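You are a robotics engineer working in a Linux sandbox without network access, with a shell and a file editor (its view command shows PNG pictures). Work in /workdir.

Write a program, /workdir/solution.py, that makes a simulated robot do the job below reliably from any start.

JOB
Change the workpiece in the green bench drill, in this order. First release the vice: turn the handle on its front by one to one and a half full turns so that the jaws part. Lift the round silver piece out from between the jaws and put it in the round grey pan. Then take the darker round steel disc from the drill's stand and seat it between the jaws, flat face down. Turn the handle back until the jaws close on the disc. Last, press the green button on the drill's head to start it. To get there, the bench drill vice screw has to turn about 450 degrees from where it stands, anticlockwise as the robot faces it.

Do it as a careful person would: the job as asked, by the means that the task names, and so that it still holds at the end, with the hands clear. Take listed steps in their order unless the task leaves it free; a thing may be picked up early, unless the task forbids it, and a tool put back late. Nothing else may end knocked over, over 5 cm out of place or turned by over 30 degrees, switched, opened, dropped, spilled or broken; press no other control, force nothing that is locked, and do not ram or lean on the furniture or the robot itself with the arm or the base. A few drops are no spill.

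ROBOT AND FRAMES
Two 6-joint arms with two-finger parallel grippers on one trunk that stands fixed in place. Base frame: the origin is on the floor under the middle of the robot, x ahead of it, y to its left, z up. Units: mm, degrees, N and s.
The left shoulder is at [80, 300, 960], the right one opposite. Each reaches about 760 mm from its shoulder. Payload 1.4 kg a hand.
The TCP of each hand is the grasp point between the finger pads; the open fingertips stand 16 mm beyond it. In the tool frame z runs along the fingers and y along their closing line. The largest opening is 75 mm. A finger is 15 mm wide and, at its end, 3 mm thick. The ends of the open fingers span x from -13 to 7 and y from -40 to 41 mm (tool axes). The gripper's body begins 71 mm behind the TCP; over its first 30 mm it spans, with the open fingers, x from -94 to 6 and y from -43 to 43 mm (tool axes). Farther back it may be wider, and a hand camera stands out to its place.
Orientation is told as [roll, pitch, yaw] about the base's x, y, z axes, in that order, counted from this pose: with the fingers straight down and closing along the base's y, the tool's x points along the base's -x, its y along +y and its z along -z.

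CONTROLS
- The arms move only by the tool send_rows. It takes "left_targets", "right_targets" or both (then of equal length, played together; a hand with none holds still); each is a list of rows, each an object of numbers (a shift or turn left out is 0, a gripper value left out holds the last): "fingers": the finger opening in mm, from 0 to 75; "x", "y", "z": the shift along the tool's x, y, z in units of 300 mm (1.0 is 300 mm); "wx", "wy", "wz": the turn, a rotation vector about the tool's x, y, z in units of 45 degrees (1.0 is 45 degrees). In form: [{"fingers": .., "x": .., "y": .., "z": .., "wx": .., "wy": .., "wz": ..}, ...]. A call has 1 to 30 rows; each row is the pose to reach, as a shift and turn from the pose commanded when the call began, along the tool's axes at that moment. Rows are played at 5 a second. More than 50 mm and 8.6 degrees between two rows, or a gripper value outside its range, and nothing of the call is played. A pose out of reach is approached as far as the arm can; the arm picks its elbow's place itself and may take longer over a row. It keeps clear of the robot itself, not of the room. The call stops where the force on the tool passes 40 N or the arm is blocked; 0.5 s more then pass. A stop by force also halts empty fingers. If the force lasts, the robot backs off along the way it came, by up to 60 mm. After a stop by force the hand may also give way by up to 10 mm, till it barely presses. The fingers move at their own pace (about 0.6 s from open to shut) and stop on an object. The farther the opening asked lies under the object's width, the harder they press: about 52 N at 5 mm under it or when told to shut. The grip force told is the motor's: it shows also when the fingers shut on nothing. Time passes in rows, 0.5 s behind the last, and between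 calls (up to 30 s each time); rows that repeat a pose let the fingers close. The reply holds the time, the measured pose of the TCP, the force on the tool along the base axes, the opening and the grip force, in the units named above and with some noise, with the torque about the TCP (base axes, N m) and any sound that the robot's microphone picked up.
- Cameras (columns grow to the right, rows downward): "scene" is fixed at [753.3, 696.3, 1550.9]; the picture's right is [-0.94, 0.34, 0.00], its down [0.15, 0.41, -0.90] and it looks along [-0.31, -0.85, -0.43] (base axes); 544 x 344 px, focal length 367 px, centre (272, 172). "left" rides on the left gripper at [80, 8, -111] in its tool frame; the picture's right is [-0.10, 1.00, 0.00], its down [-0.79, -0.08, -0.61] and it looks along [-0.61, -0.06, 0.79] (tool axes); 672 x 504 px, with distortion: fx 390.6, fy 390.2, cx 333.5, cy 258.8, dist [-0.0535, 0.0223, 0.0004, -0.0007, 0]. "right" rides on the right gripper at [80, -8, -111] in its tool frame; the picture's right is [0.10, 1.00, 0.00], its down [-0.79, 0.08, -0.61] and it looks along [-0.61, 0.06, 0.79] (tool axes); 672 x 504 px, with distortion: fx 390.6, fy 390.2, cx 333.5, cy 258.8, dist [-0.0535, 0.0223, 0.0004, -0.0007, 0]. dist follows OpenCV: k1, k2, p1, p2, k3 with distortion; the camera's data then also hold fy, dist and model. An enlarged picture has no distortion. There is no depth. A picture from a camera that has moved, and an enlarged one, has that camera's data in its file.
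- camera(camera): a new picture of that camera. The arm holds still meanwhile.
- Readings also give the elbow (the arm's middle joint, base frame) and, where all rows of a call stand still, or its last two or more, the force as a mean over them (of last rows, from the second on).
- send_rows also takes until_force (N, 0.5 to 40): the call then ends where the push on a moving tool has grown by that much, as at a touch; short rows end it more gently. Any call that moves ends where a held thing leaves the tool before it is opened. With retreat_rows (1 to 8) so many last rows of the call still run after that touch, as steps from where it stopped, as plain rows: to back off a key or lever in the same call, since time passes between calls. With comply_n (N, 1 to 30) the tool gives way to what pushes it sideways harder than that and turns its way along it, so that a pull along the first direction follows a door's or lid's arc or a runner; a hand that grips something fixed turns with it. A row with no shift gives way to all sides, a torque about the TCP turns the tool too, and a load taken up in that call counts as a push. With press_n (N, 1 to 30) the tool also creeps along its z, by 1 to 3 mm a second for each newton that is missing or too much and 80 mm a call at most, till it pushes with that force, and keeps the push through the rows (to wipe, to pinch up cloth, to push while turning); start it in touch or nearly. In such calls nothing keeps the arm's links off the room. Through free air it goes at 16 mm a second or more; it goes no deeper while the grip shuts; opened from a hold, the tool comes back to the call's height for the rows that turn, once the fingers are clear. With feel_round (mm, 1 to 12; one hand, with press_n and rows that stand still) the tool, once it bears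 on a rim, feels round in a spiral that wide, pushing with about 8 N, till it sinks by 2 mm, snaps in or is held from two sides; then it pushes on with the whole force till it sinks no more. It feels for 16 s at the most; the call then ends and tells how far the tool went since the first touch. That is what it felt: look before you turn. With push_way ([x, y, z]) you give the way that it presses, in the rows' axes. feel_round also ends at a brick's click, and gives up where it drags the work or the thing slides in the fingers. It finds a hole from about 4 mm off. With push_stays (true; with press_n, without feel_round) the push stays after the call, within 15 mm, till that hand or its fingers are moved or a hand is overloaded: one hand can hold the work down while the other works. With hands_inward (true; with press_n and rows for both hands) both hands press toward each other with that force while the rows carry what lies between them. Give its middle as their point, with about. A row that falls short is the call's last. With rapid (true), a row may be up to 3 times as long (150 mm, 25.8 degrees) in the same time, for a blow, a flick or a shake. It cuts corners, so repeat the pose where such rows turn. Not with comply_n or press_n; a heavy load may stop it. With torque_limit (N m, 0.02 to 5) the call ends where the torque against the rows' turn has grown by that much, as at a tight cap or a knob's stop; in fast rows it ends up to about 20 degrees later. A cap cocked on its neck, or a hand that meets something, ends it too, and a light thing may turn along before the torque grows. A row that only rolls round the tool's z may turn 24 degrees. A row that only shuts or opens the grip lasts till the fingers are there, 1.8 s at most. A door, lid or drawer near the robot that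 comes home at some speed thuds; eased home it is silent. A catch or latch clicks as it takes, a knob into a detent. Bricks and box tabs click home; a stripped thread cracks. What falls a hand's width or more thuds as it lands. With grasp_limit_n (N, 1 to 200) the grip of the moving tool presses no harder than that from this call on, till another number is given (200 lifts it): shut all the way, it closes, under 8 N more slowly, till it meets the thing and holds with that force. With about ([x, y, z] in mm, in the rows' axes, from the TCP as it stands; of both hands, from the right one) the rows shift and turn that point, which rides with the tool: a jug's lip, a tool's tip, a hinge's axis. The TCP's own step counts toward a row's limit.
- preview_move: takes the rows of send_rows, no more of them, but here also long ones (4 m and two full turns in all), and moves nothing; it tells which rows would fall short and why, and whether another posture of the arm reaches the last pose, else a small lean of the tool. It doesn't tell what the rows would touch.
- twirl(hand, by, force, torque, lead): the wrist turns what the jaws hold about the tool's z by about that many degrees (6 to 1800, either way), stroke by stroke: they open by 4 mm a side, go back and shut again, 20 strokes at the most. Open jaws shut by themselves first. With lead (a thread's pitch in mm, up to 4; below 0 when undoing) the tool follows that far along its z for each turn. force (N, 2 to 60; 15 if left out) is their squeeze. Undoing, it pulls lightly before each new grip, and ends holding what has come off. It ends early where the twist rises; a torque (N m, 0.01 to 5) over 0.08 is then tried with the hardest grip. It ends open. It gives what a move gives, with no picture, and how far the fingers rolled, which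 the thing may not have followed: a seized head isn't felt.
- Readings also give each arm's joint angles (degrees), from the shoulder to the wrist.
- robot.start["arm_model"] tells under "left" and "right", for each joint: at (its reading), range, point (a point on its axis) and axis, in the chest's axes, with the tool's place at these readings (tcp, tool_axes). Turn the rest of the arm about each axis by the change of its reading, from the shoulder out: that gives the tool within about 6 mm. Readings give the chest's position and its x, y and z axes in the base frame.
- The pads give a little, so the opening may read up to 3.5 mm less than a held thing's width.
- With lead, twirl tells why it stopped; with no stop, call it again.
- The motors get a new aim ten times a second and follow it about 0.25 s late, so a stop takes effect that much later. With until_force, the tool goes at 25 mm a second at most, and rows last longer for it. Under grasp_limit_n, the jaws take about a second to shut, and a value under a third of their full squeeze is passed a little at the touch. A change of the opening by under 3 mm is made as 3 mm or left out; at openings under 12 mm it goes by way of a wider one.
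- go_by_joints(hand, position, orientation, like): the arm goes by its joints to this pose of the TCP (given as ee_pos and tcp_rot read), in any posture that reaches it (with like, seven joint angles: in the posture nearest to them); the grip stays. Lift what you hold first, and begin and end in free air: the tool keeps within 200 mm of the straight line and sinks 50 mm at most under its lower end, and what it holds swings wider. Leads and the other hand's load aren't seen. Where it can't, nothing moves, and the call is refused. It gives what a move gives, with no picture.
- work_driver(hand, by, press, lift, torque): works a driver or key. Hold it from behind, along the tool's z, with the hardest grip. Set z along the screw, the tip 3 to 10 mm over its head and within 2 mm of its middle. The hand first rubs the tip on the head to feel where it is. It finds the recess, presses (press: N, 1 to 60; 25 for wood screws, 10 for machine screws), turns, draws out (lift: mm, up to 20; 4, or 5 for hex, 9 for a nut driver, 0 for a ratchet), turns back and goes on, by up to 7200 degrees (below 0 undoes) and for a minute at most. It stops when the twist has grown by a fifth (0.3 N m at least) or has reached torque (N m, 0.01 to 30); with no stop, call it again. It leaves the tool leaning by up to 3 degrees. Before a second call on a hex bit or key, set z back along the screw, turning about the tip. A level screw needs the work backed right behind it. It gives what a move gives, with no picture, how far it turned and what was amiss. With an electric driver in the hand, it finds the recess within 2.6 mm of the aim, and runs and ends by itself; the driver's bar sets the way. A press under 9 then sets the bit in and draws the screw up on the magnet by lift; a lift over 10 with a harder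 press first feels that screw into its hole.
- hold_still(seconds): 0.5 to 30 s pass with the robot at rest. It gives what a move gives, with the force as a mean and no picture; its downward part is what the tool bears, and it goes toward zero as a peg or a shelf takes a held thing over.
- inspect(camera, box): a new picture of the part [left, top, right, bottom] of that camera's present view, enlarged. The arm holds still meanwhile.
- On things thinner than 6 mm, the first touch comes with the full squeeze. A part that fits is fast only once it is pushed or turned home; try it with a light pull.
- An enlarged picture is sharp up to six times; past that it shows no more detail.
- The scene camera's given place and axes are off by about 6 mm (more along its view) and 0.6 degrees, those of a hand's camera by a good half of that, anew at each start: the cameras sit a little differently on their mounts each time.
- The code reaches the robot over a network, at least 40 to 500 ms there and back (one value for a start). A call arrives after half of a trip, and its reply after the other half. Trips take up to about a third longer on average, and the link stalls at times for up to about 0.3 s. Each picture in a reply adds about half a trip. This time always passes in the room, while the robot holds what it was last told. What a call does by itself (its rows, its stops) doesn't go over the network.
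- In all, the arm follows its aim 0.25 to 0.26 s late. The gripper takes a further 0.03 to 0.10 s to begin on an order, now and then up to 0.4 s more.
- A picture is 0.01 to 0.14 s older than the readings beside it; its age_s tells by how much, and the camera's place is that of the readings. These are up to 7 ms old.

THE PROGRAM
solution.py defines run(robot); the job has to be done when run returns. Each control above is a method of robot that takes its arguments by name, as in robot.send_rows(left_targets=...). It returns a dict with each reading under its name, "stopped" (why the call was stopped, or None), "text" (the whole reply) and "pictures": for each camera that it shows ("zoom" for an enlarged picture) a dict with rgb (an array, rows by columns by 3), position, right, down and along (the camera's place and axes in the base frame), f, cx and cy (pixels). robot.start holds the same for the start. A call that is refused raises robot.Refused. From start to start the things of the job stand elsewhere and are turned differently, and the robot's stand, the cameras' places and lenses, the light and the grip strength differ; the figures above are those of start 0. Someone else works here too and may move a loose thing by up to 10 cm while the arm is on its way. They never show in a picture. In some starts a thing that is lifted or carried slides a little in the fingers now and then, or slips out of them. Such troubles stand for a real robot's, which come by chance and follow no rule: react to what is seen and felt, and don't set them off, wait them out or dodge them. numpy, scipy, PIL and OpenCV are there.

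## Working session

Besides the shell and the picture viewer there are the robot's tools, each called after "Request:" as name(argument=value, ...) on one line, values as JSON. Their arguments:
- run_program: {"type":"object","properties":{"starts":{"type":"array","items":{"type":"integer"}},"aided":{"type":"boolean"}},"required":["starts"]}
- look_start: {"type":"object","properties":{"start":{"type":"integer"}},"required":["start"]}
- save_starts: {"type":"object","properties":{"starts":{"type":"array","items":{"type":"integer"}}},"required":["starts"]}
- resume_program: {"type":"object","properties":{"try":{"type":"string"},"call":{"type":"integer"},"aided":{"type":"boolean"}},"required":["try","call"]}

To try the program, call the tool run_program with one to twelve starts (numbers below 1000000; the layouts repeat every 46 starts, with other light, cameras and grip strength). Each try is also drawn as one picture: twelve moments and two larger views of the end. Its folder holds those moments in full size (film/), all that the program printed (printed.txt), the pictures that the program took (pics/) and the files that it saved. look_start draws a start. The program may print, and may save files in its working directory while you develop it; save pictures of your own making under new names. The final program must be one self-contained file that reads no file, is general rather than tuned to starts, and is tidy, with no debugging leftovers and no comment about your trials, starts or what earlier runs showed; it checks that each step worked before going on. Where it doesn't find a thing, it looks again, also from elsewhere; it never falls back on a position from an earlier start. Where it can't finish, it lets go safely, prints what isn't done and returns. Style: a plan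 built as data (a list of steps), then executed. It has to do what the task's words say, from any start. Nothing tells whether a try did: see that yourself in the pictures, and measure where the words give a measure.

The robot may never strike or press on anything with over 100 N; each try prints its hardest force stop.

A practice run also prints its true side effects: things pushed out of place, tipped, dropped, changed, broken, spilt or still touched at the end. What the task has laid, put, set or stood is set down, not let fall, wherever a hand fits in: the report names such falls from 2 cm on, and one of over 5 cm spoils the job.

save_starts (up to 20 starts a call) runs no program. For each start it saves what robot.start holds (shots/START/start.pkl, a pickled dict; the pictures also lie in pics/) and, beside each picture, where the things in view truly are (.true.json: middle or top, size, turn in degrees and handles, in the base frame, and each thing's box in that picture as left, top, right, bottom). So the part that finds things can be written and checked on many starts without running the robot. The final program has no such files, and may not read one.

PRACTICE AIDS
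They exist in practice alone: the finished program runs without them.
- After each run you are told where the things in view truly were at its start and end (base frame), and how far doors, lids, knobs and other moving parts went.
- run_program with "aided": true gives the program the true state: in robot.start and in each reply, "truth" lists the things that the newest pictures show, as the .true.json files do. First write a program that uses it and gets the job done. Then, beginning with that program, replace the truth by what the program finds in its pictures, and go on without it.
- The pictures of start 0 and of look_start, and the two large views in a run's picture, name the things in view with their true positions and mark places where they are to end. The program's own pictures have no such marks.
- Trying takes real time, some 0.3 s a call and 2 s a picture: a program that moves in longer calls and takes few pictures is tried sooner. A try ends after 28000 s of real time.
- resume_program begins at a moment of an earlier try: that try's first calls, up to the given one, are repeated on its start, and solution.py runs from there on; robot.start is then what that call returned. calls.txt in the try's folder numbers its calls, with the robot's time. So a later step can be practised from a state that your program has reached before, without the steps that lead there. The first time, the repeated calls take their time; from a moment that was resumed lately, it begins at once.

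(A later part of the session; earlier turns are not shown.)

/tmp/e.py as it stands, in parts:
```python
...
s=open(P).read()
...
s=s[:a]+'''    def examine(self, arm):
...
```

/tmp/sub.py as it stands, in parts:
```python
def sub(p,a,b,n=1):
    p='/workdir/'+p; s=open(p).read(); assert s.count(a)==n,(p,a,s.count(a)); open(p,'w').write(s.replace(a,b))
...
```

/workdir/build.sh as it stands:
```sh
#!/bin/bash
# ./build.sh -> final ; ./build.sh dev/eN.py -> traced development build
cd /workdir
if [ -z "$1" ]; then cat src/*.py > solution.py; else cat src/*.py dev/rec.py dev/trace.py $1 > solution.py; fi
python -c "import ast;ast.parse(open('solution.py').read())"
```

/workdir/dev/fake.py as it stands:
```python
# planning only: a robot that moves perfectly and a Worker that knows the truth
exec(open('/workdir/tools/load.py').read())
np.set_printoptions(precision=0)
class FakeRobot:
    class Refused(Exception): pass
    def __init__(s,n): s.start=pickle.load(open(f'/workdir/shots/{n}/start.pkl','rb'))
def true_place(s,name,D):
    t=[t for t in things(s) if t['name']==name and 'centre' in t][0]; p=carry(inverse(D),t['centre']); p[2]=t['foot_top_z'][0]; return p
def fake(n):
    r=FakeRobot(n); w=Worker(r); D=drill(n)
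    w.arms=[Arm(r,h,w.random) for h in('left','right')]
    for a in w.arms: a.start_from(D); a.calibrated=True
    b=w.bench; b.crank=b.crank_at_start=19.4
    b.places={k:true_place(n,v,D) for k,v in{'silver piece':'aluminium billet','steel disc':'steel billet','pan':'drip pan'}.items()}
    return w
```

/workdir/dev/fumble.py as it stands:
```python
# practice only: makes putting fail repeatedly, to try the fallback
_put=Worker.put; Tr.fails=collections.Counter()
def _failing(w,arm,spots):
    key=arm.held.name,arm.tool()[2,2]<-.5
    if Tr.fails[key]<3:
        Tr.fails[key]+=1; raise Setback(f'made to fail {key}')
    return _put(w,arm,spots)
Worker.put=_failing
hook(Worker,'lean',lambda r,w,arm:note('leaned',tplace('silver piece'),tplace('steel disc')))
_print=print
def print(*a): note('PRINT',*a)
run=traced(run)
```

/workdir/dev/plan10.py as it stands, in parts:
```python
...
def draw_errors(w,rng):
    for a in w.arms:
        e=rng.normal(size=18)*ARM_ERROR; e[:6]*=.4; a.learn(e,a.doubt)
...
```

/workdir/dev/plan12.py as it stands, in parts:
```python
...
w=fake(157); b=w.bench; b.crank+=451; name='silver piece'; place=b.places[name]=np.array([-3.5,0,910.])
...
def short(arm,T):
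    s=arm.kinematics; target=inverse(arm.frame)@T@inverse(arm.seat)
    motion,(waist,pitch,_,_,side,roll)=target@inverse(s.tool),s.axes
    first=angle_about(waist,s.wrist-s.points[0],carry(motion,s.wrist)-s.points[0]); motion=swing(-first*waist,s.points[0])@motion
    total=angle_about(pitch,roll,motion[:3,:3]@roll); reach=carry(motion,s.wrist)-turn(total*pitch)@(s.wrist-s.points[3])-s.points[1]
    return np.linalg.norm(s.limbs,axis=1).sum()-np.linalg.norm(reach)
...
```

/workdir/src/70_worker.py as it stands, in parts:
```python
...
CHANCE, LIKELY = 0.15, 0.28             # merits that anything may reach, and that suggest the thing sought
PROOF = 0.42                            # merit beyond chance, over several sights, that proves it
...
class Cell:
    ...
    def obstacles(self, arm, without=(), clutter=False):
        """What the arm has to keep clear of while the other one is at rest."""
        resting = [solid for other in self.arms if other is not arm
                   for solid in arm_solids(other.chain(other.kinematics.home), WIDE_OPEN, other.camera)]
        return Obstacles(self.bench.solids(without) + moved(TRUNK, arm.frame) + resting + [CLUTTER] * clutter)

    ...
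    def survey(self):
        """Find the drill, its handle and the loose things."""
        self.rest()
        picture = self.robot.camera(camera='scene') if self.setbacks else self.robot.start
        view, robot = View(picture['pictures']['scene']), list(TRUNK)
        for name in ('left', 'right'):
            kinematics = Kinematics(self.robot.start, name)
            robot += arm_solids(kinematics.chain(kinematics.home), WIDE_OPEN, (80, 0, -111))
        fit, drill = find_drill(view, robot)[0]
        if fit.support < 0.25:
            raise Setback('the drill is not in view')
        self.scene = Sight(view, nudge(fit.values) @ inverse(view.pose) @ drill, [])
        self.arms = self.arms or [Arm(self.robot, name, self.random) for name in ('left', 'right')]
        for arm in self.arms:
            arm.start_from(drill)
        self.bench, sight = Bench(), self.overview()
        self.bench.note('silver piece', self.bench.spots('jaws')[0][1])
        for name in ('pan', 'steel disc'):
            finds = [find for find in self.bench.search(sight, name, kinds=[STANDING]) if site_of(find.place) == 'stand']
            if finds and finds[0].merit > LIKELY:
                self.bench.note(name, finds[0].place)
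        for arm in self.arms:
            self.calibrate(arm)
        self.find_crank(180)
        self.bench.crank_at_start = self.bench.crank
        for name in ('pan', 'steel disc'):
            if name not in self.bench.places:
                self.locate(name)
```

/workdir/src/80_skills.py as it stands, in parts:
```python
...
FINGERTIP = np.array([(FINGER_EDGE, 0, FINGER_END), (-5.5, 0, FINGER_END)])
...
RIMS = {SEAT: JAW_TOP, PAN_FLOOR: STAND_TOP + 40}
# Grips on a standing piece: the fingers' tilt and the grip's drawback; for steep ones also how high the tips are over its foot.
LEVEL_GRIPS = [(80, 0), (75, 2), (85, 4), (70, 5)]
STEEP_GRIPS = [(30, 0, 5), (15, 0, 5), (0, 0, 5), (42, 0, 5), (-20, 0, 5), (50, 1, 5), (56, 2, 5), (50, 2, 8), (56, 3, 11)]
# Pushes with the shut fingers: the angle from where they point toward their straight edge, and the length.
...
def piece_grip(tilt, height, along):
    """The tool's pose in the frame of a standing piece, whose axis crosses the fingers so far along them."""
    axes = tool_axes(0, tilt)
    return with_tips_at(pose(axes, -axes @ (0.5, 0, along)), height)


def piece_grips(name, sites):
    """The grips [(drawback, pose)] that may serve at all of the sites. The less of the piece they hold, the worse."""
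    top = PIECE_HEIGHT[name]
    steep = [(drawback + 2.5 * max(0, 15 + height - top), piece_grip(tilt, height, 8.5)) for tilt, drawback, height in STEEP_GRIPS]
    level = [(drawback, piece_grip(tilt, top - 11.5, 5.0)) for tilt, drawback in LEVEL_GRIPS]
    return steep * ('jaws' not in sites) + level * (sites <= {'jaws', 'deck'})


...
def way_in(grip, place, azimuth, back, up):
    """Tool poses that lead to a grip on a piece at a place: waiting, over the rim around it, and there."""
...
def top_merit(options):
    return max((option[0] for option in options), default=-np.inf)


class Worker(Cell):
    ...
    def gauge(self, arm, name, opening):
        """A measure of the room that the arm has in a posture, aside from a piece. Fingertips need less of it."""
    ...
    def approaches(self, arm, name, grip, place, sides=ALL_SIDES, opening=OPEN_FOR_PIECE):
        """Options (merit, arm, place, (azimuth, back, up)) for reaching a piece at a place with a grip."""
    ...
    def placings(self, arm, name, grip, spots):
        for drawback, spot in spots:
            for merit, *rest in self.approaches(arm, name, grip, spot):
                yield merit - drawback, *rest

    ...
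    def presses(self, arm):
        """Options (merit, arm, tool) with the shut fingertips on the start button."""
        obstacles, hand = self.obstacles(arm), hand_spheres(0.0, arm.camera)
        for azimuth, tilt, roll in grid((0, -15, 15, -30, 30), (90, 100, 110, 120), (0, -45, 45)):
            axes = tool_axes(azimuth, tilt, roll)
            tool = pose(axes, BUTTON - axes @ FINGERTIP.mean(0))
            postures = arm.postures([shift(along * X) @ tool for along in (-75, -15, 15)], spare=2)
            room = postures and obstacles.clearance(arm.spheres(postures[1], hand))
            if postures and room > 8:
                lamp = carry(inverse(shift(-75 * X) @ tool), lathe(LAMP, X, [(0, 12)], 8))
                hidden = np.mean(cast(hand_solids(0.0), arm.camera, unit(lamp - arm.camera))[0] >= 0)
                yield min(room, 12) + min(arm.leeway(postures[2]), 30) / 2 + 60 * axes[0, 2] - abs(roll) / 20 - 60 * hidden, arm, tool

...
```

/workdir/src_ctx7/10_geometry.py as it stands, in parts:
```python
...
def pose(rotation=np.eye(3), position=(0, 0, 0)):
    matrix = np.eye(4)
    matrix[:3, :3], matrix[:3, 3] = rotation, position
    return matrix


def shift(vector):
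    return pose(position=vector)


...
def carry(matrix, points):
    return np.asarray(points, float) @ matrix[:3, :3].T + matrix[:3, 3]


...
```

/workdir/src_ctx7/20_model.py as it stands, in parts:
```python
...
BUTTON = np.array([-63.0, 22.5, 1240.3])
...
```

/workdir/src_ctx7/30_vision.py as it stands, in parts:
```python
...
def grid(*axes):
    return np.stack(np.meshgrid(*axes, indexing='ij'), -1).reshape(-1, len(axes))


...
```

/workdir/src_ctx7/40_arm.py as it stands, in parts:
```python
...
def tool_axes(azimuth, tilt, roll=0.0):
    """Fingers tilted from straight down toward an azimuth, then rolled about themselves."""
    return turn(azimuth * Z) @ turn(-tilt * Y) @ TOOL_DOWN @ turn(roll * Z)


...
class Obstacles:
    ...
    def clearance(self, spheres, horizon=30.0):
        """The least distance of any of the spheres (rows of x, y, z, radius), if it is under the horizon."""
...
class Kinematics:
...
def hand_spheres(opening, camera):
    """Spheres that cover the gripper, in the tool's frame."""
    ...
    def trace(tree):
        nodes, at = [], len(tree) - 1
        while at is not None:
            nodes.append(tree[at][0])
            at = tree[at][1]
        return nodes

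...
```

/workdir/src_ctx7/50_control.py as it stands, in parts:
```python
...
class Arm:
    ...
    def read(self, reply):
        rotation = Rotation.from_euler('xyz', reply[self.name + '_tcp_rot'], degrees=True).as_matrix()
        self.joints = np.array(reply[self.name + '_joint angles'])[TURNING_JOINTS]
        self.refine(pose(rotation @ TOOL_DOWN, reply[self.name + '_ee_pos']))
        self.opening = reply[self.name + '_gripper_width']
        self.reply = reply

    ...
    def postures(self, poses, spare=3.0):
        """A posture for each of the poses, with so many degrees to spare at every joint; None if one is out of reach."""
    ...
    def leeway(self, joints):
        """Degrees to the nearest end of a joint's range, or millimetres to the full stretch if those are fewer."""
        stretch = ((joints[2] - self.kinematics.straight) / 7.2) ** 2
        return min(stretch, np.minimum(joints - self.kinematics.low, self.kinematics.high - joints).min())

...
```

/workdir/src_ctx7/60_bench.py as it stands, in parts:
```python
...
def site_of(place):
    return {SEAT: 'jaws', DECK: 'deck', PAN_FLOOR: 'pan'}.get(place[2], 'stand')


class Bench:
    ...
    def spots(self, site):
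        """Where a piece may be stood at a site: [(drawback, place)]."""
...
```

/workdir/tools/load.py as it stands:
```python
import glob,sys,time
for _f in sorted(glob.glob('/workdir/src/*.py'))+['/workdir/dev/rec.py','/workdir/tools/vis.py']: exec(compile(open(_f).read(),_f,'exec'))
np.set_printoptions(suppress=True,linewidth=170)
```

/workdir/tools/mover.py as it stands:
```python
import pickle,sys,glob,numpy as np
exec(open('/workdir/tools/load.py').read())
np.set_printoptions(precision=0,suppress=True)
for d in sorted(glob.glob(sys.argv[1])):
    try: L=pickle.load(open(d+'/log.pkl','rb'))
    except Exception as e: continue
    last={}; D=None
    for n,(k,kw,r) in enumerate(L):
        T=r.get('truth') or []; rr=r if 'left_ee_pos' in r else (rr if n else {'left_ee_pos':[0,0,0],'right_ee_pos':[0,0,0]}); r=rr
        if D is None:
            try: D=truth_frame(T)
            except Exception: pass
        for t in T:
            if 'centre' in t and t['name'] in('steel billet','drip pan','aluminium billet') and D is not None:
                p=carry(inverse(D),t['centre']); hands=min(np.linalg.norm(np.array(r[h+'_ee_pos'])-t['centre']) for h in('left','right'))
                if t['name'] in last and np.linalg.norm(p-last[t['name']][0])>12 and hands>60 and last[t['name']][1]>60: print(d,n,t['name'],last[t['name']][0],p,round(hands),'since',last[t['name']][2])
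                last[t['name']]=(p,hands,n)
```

```bash
cd /workdir && export OMP_NUM_THREADS=1 && cat > dev/plan13.py <<'E'
exec(open('/workdir/dev/plan12.py').read().split("for a in w.arms:\n    room")[0])
for n in (157,7,16,25,26,40,45,39,17,30):
  if n!=157: w=fake(n)
  for a in w.arms:
    ob,hand=w.obstacles(a),hand_spheres(0.,a.camera); R=[]
    for az,tilt,roll in grid((0,-15,15,-30,30),(90,100,110,120),(0,-45,45,90,-90)):
        axes=tool_axes(az,tilt,roll); T=pose(axes,BUTTON-axes@FINGERTIP.mean(0)); T2=shift(-15*X)@T
        R.append((round(short(a,T)),int(az),int(tilt),int(roll),round(ob.clearance(np.c_[carry(T2,hand[:,:3]),hand[:,3]]))))
    g=piece_grip(85,17.5,5.); room=w.gauge(a,name,58)
    j=max(min(short(a,x) for x in way_in(g,w.bench.places[name],az,0,0)[1:]) for az in (-90,-75,-60,-45,45,60,75,90))
    print(n,a.name,'jaws',round(j),'button',sorted([r for r in R if r[4]>8 and abs(r[3])<50])[::-1][:3],max(R))
E
python3 dev/plan13.py
```

```text
157 left jaws -64 button [(17, -15, 120, 45, 12), (16, 0, 120, 0, 13), (15, 15, 120, -45, 12)] (17, 15, 110, -90, 13)
157 right jaws -1 button [(1, 30, 120, 45, 13), (-3, 30, 110, 45, 13), (-6, 30, 120, 0, 12)] (3, 30, 110, 90, 12)
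7 left jaws -98 button [(-25, 0, 120, -45, 13), (-26, -15, 120, 45, 12), (-26, -15, 120, 0, 12)] (-25, 0, 120, -45, 13)
7 right jaws 30 button [(40, 30, 120, 45, 13), (37, 30, 120, 0, 12), (35, 30, 110, 45, 13)] (40, 30, 120, 45, 13)
16 left jaws -80 button [(-3, 0, 120, -45, 13), (-3, -15, 120, 45, 12), (-5, 0, 120, 0, 13)] (-3, 15, 110, -90, 13)
16 right jaws 19 button [(25, 30, 120, 45, 13), (20, 30, 110, 45, 13), (19, 30, 120, 0, 12)] (25, 30, 120, 45, 13)
25 left jaws -80 button [(-3, 0, 120, -45, 13), (-3, -15, 120, 45, 12), (-5, 0, 120, 0, 13)] (-3, 15, 110, -90, 13)
25 right jaws 19 button [(24, 30, 120, 45, 13), (20, 30, 110, 45, 13), (19, 30, 120, 0, 12)] (25, 30, 110, 90, 12)
26 left jaws -80 button [(-3, 0, 120, -45, 13), (-3, -15, 120, 45, 12), (-5, 0, 120, 0, 13)] (-3, 15, 110, -90, 13)
26 right jaws 19 button [(25, 30, 120, 45, 13), (20, 30, 110, 45, 13), (19, 30, 120, 0, 12)] (25, 30, 120, 45, 13)
40 left jaws -80 button [(-3, 0, 120, -45, 13), (-3, -15, 120, 45, 12), (-5, 0, 120, 0, 13)] (-3, 15, 110, -90, 13)
40 right jaws 19 button [(25, 30, 120, 45, 13), (20, 30, 110, 45, 13), (19, 30, 120, 0, 12)] (25, 30, 120, 45, 13)
45 left jaws -80 button [(-3, 0, 120, -45, 13), (-3, -15, 120, 45, 12), (-5, 0, 120, 0, 13)] (-3, 15, 110, -90, 13)
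45 right jaws 19 button [(25, 30, 120, 45, 13), (20, 30, 110, 45, 13), (19, 30, 120, 0, 12)] (25, 30, 120, 45, 13)
39 left jaws -41 button [(-10, 30, 120, 0, 12), (-10, 15, 120, 45, 13), (-12, 30, 120, -45, 12)] (-9, 15, 110, 90, 13)
39 right jaws 152 button [(57, 30, 120, 45, 13), (54, 30, 110, 45, 13), (40, 30, 100, 45, 13)] (72, 30, 110, 90, 12)
17 left jaws 128 button [(18, -30, 120, -45, 13), (18, -30, 110, -45, 13), (15, -30, 100, -45, 13)] (40, -30, 110, -90, 12)
17 right jaws 17 button [(52, -30, 120, -45, 13), (50, -30, 120, 0, 12), (47, -15, 120, -45, 13)] (52, -30, 120, -45, 13)
30 left jaws 186 button [(86, -30, 120, -45, 13), (84, -30, 110, -45, 13), (76, -30, 100, -45, 13)] (107, -30, 110, -90, 12)
30 right jaws 22 button [(61, -15, 120, -45, 13), (61, -30, 120, 0, 12), (59, -30, 120, -45, 13)] (62, -15, 110, -90, 13)
```

```bash
cd /workdir && export OMP_NUM_THREADS=1 && python3 - <<'E'
exec(open('/workdir/tools/sub.py').read())
P='src/80_skills.py'
sub(P,"""# Grips on a standing piece: the fingers' tilt and the grip's drawback; for steep ones also how high the tips are over its foot.
LEVEL_GRIPS = [(80, 0), (75, 2), (85, 4), (70, 5)]
""","""# Grips on a standing piece: the fingers' tilt and the grip's drawback; for level ones also how far along the fingers
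# its axis is, for steep ones how high the tips are over its foot.
LEVEL_GRIPS = [(80, 0, 5), (75, 2, 5), (85, 4, 5), (70, 5, 5), (84, 7, 10), (88, 11, 11.5)]
""")
sub(P,"level = [(drawback, piece_grip(tilt, top - 11.5, 5.0)) for tilt, drawback in LEVEL_GRIPS]","level = [(drawback, piece_grip(tilt, top - 11.5, along)) for tilt, drawback, along in LEVEL_GRIPS]")
sub(P,"for along in (-75, -15, 15)], spare=2)","for along in (-75, -15, 6)], spare=2)")
sub(P,"min(arm.leeway(postures[2]), 30) / 2","min(arm.leeway(postures[2]), 36) / 2")
E
./build.sh; (timeout 570 python3 dev/plan10.py 24 157 & timeout 570 python3 dev/plan10.py 6 39 4 34 16; wait)
```

```text
39 {'silve': 0, 'steel': 0} of 6 166 s
   157 18 silver piece x
4 {'silve': 0, 'steel': 0} of 6 253 s
157 {'silve': 1, 'steel': 0} of 24 519 s
```

```bash
cd /workdir && export OMP_NUM_THREADS=1 && cat > dev/plan14.py <<'E'
exec(open('/workdir/dev/plan12.py').read().split("for a in w.arms:\n    room")[0])
rng=np.random.default_rng(157); a=w.arms[1]; b.crank=469.4
def row(sp): return ' '.join('  .' if m<-99 else f'{m:3.0f}' for m in [top_merit(w.approaches(a,name,g,sp)) for _,g in piece_grips(name,{site_of(sp)})])
for k in range(-1,40):
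    if k>=0: draw_errors(w,rng)
    g=piece_grip(85,17.5,5.); j=min(short(a,x) for x in way_in(g,place,45,0,0)[1:])
    G=piece_grips(name,{'pan'})
    print(k,round(j),'jaws',row(place),'| pan',' '.join('  .' if m<-99 else f'{m:3.0f}' for m in [top_merit(w.placings(a,name,g,b.spots('pan'))) for _,g in G]),'| deck',row(b.spots('deck')[1][1])[:36],flush=True)
E
timeout 570 python3 dev/plan14.py
```

```text
-1 -1 jaws   .   .   .   .  18  20 | pan   .   .   .  20   .  23   .  28  25 | deck   .   .   .   .   .   .  40   .  39 
0 -1 jaws   .   .   .   .  20  21 | pan   .   .   .  20   .  23   .  28  25 | deck   .   .   .   .   .   .  39   .  38 
1 -3 jaws   .   .   .   .   .  19 | pan   .   .   .  20   .  23   .  28  25 | deck   .   .   .   .   .   .  39   .  38 
2 7 jaws   .   .  23   .  26  22 | pan   .   .   .  20   .  23   .  28  25 | deck   .   .   .   .   .  21  43  18  42 
3 7 jaws   .   .  24   .  27  23 | pan   .   .   .  20   .  23   .  28  25 | deck   .   .   .   .   .  19  43  16  42 
4 0 jaws   .   .   .   .  20  21 | pan   .   .   .  20   .  23   .  28  25 | deck   .   .   .   .   .   .  40   .  39 
5 6 jaws   .   .  23   .  26  22 | pan   .   .   .  20   .  23   .  28  25 | deck   .   .   .   .   .   .  41   .  40 
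6 -3 jaws   .   .   .   .   .  19 | pan   .   .   .  20   .  23   .  28  25 | deck   .   .   .   .   .   .  38   .  35 
7 8 jaws   .   .  23   .  26  23 | pan   .   .   .  20   .  23   .  28  25 | deck   .   .   .   .   .   .  41   .  40 
8 -2 jaws   .   .   .   .  15  20 | pan   .   .   .  20   .  23   .  28  25 | deck   .   .   .   .   .   .  38   .  35 
9 9 jaws   .   .  24   .  27  23 | pan   .   .   .  20   .  23   .  28  25 | deck   .   .   .   .   .  22  43  20  42 
10 -5 jaws   .   .   .   .   .  19 | pan   .   .   .  20   .  23   .  28  25 | deck   .   .   .   .   .   .  39   .  38 
11 12 jaws  19   .  25   .  28  25 | pan   .   .   .  20   .  23   .  28  25 | deck   .   .   .   .   .  28  43  25  42 
12 9 jaws   .   .  24   .  27  23 | pan   .   .   .  20   .  23   .  28  25 | deck   .   .   .   .   .  19  43  17  42 
13 2 jaws   .   .  19   .  25  22 | pan   .   .   .  20   .  23   .  28  25 | deck   .   .   .   .   .   .  42   .  41 
14 6 jaws   .   .  23   .  26  23 | pan   .   .   .  20   .  23   .  28  25 | deck   .   .   .   .   .  20  43  17  42 
15 5 jaws   .   .  23   .  26  23 | pan   .   .   .  20   .  23   .  28  25 | deck   .   .   .   .   .   .  43   .  42 
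16 1 jaws   .   .  15   .  23  21 | pan   .   .   .  20   .  23   .  28  25 | deck   .   .   .   .   .   .  41   .  40 
17 5 jaws   .   .  22   .  25  22 | pan   .   .   .  20   .  23   .  28  25 | deck   .   .   .   .   .   .  39   .  38 
18 -11 jaws   .   .   .   .   .  14 | pan   .   .   .  20   .  23   .  28  25 | deck   .   .   .   .   .   .  28   .  22 
19 7 jaws   .   .  23   .  26  22 | pan   .   .   .  20   .  23   .  28  25 | deck   .   .   .   .   .   .  41   .  40 
20 6 jaws   .   .  23   .  26  23 | pan   .   .   .  20   .  23   .  28  25 | deck   .   .   .   .   .   .  42   .  40 
21 2 jaws   .   .  18   .  25  22 | pan   .   .   .  20   .  23   .  28  25 | deck   .   .   .   .   .   .  40   .  38 
22 7 jaws   .   .  24   .  27  24 | pan   .   .   .  20   .  23   .  28  25 | deck   .   .   .   .   .   .  43   .  42 
23 4 jaws   .   .  20   .  25  21 | pan   .   .   .  20   .  23   .  28  25 | deck   .   .   .   .   .   .  41   .  40 
24 -3 jaws   .   .   .   .   .  19 | pan   .   .   .  20   .  23   .  28  25 | deck   .   .   .   .   .   .  38   .  37 
25 1 jaws   .   .  16   .  23  21 | pan   .   .   .  20   .  23   .  28  25 | deck   .   .   .   .   .   .  39   .  38 
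26 7 jaws   .   .  24   .  27  23 | pan   .   .   .  20   .  23   .  28  25 | deck   .   .   .   .   .  21  43  18  42 
27 8 jaws   .   .  23   .  26  23 | pan   .   .   .  20   .  23   .  28  25 | deck   .   .   .   .   .   .  41   .  40 
28 13 jaws  24   .  26   .  29  25 | pan   .   .   .  20   .  23   .  28  25 | deck   .   .   .   .   .  38  43  36  42 
29 -6 jaws   .   .   .   .   .  19 | pan   .   .   .  20   .  23   .  28  25 | deck   .   .   .   .   .   .  39   .  38 
30 3 jaws   .   .  22   .  25  22 | pan   .   .   .  20   .  23   .  28  25 | deck   .   .   .   .   .   .  42   .  41 
31 6 jaws   .   .  23   .  26  23 | pan   .   .   .  20   .  23   .  28  25 | deck   .   .   .   .   .   .  42   .  41 
32 -1 jaws   .   .   .   .  20  21 | pan   .   .   .  20   .  23   .  28  25 | deck   .   .   .   .   .   .  40   .  39 
33 6 jaws   .   .  23   .  26  22 | pan   .   .   .  20   .  23   .  28  25 | deck   .   .   .   .   .   .  42   .  41 
34 4 jaws   .   .  22   .  25  22 | pan   .   .   .  20   .  23   .  28  25 | deck   .   .   .   .   .   .  41   .  40 
35 10 jaws  16   .  24   .  27  23 | pan   .   .   .  20   .  23   .  28  25 | deck   .   .   .   .   .  38  43  35  42 
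36 13 jaws  20   .  25   .  28  24 | pan   .   .   .  20   .  23   .  28  25 | deck   .   .   .   .   .  32  43  29  42 
37 7 jaws   .   .  23   .  26  23 | pan   .   .   .  20   .  23   .  28  25 | deck   .   .   .   .   .   .  42   .  41 
38 13 jaws  23   .  26   .  29  25 | pan   .   .   .  20   .  23   .  28  25 | deck   .   .   .   .   .  38  43  35  42 
39 18 jaws  30   .  27   .  30  25 | pan   .   .   .  20   .  23   .  28  25 | deck   .   .   .   .   .  31  43  28  42 
```

```bash
cd /workdir && export OMP_NUM_THREADS=1; (nohup python3 dev/plan10.py 3 0 1 2 3 5 6 8 9 10 11 12 13 14 15 17 18 20 21 > v/mc1.txt 2>&1 &) ; grep -E 'search (steel|pan)' runs/025_start155/trace.txt | head -5 | cut -c1-220; tools/mover.py 'runs/025*' 2>/dev/null || python3 tools/mover.py 'runs/025*'; grep -B4 -A3 'not seen where' runs/025_start1{38,40,45}/trace.txt -h | grep -E 'search|PRINT|look' | cut -c1-200; python3 - <<'E'
import glob,re,numpy as np
n=0
for d in sorted(glob.glob('/workdir/runs/02[0-5]*')):
    for l in open(d+'/trace.txt'):
        m=re.match(r'\[1\] search (pan|steel disc) \[\(([-\d.]+), \[([^]]*)\].*?\(([-\d.]+), \[([^]]*)\].*true \(array\(\[([^]]*)\]',l)
        if m:
            f=lambda s:np.array([float(x) for x in s.split(',')]); e=np.linalg.norm(f(m[3])-f(m[6])); n+=1
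            if e>15 or float(m[2])<.3: print(d[14:],int(d.split('start')[1])%46,m[1],m[2],round(e),f(m[3]),f(m[6]))
print(n)
E
```

```text
[1] search pan [(0.59, [-261.1, -108.9, 770.0], None), (0.58, [-261.0, -109.1, 770.0], None)] true (array([-266. , -114.6,  770. ]), 0)
[1] search steel disc [(0.35, [-338.5, 105.5, 770.0], None), (0.35, [-185.1, 72.9, 770.0], None)] true (array([-187.9,   71.3,  770. ]), 0)
[80] search pan [(0.16, [-266.3, -114.6, 770.0], None), (0.16, [-266.6, -114.7, 770.0], None)] true (array([-266. , -114.6,  770. ]), 0)
[80] search pan [(0.16, [-266.6, -114.7, 770.0], None), (0.09, [-295.5, -257.1, 770.0], None)] true (array([-266. , -114.6,  770. ]), 0)
[80] search pan [(0.16, [-266.6, -114.7, 770.0], None)] true (array([-266. , -114.6,  770. ]), 0)
[143] look#27 right sup 0.38 379 nudge [-1.3  0.3  0.7 -0.1  0.1 -0.5] tool [ -76.  -297.6  862.1]
[143] search steel disc [(0.05, [-52.3, -210.1, 770.0], None), (0.05, [-52.6, -209.9, 770.0], None)] true (array([ -52.7, -212.5,  770. ]), 0)
[143] PRINT setback: the steel disc is not seen where it was
[146] look#28 right sup 0.4 359 nudge [ 0.5 -0.   1.6 -0.1  0.3  0.1] tool [ -75.1 -312.4  911.3]
[198] look#37 right sup 0.41 412 nudge [-3.9 -0.6  0.4  0.2 -0.  -0.2] tool [ -85.9 -302.   858.7]
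[198] search steel disc [(0.05, [-57.3, -211.9, 770.0], None), (0.04, [-57.1, -211.9, 770.0], None)] true (array([ -57.1, -212. ,  770. ]), 0)
[198] PRINT setback: the steel disc is not seen where it was
[201] look#38 right sup 0.51 287 nudge [-1.  -0.3 -0.3 -0.  -0.1 -0.1] tool [ -91.3 -336.7  878.1]
[121] look#23 left sup 0.31 225 nudge [ 1.7 -0.6 -1.5 -0.2  0.2 -0.1] tool [-255.   168.1  846.4]
[121] search steel disc [(0.02, [-205.6, 143.7, 770.0], None), (0.02, [-205.5, 143.5, 770.0], None)] true (array([-205.4,  142.7,  770. ]), 0)
[121] PRINT setback: the steel disc is not seen where it was
[124] look#24 left sup 0.32 296 nudge [-2.  -0.7  0.1  0.2 -0.3 -0.3] tool [-303.7  172.9  913.9]
020_start49 3 pan 0.28 1 [-224.8  -86.6  770. ] [-224.7  -87.9  770. ]
020_start55 9 steel disc 0.13 20 [-222.5   70.7  770. ] [-203.5   75.3  770. ]
021_start111 19 pan 0.28 2 [-193.5  -61.9  770. ] [-195.3  -63.3  770. ]
023_start135 43 pan 0.28 2 [-180.9  -91.3  770. ] [-182.5  -92.7  770. ]
024_start19 19 pan 0.32 21 [-193.2  -42.5  770. ] [-195.3  -63.3  770. ]
025_start155 17 steel disc 0.35 154 [-338.5  105.5  770. ] [-187.9   71.3  770. ]
025_start157 19 pan 0.24 3 [-192.9  -62.   770. ] [-195.3  -63.3  770. ]
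128
```

```bash
cd /workdir && python3 - <<'E'
exec(open('/workdir/tools/sub.py').read())
sub('src/70_worker.py',"if finds and finds[0].merit > LIKELY:","if finds and finds[0].merit > PROOF:")
E
grep -n solution tools/load.py; ./build.sh dev/full.py
```

```text
(no output)
```

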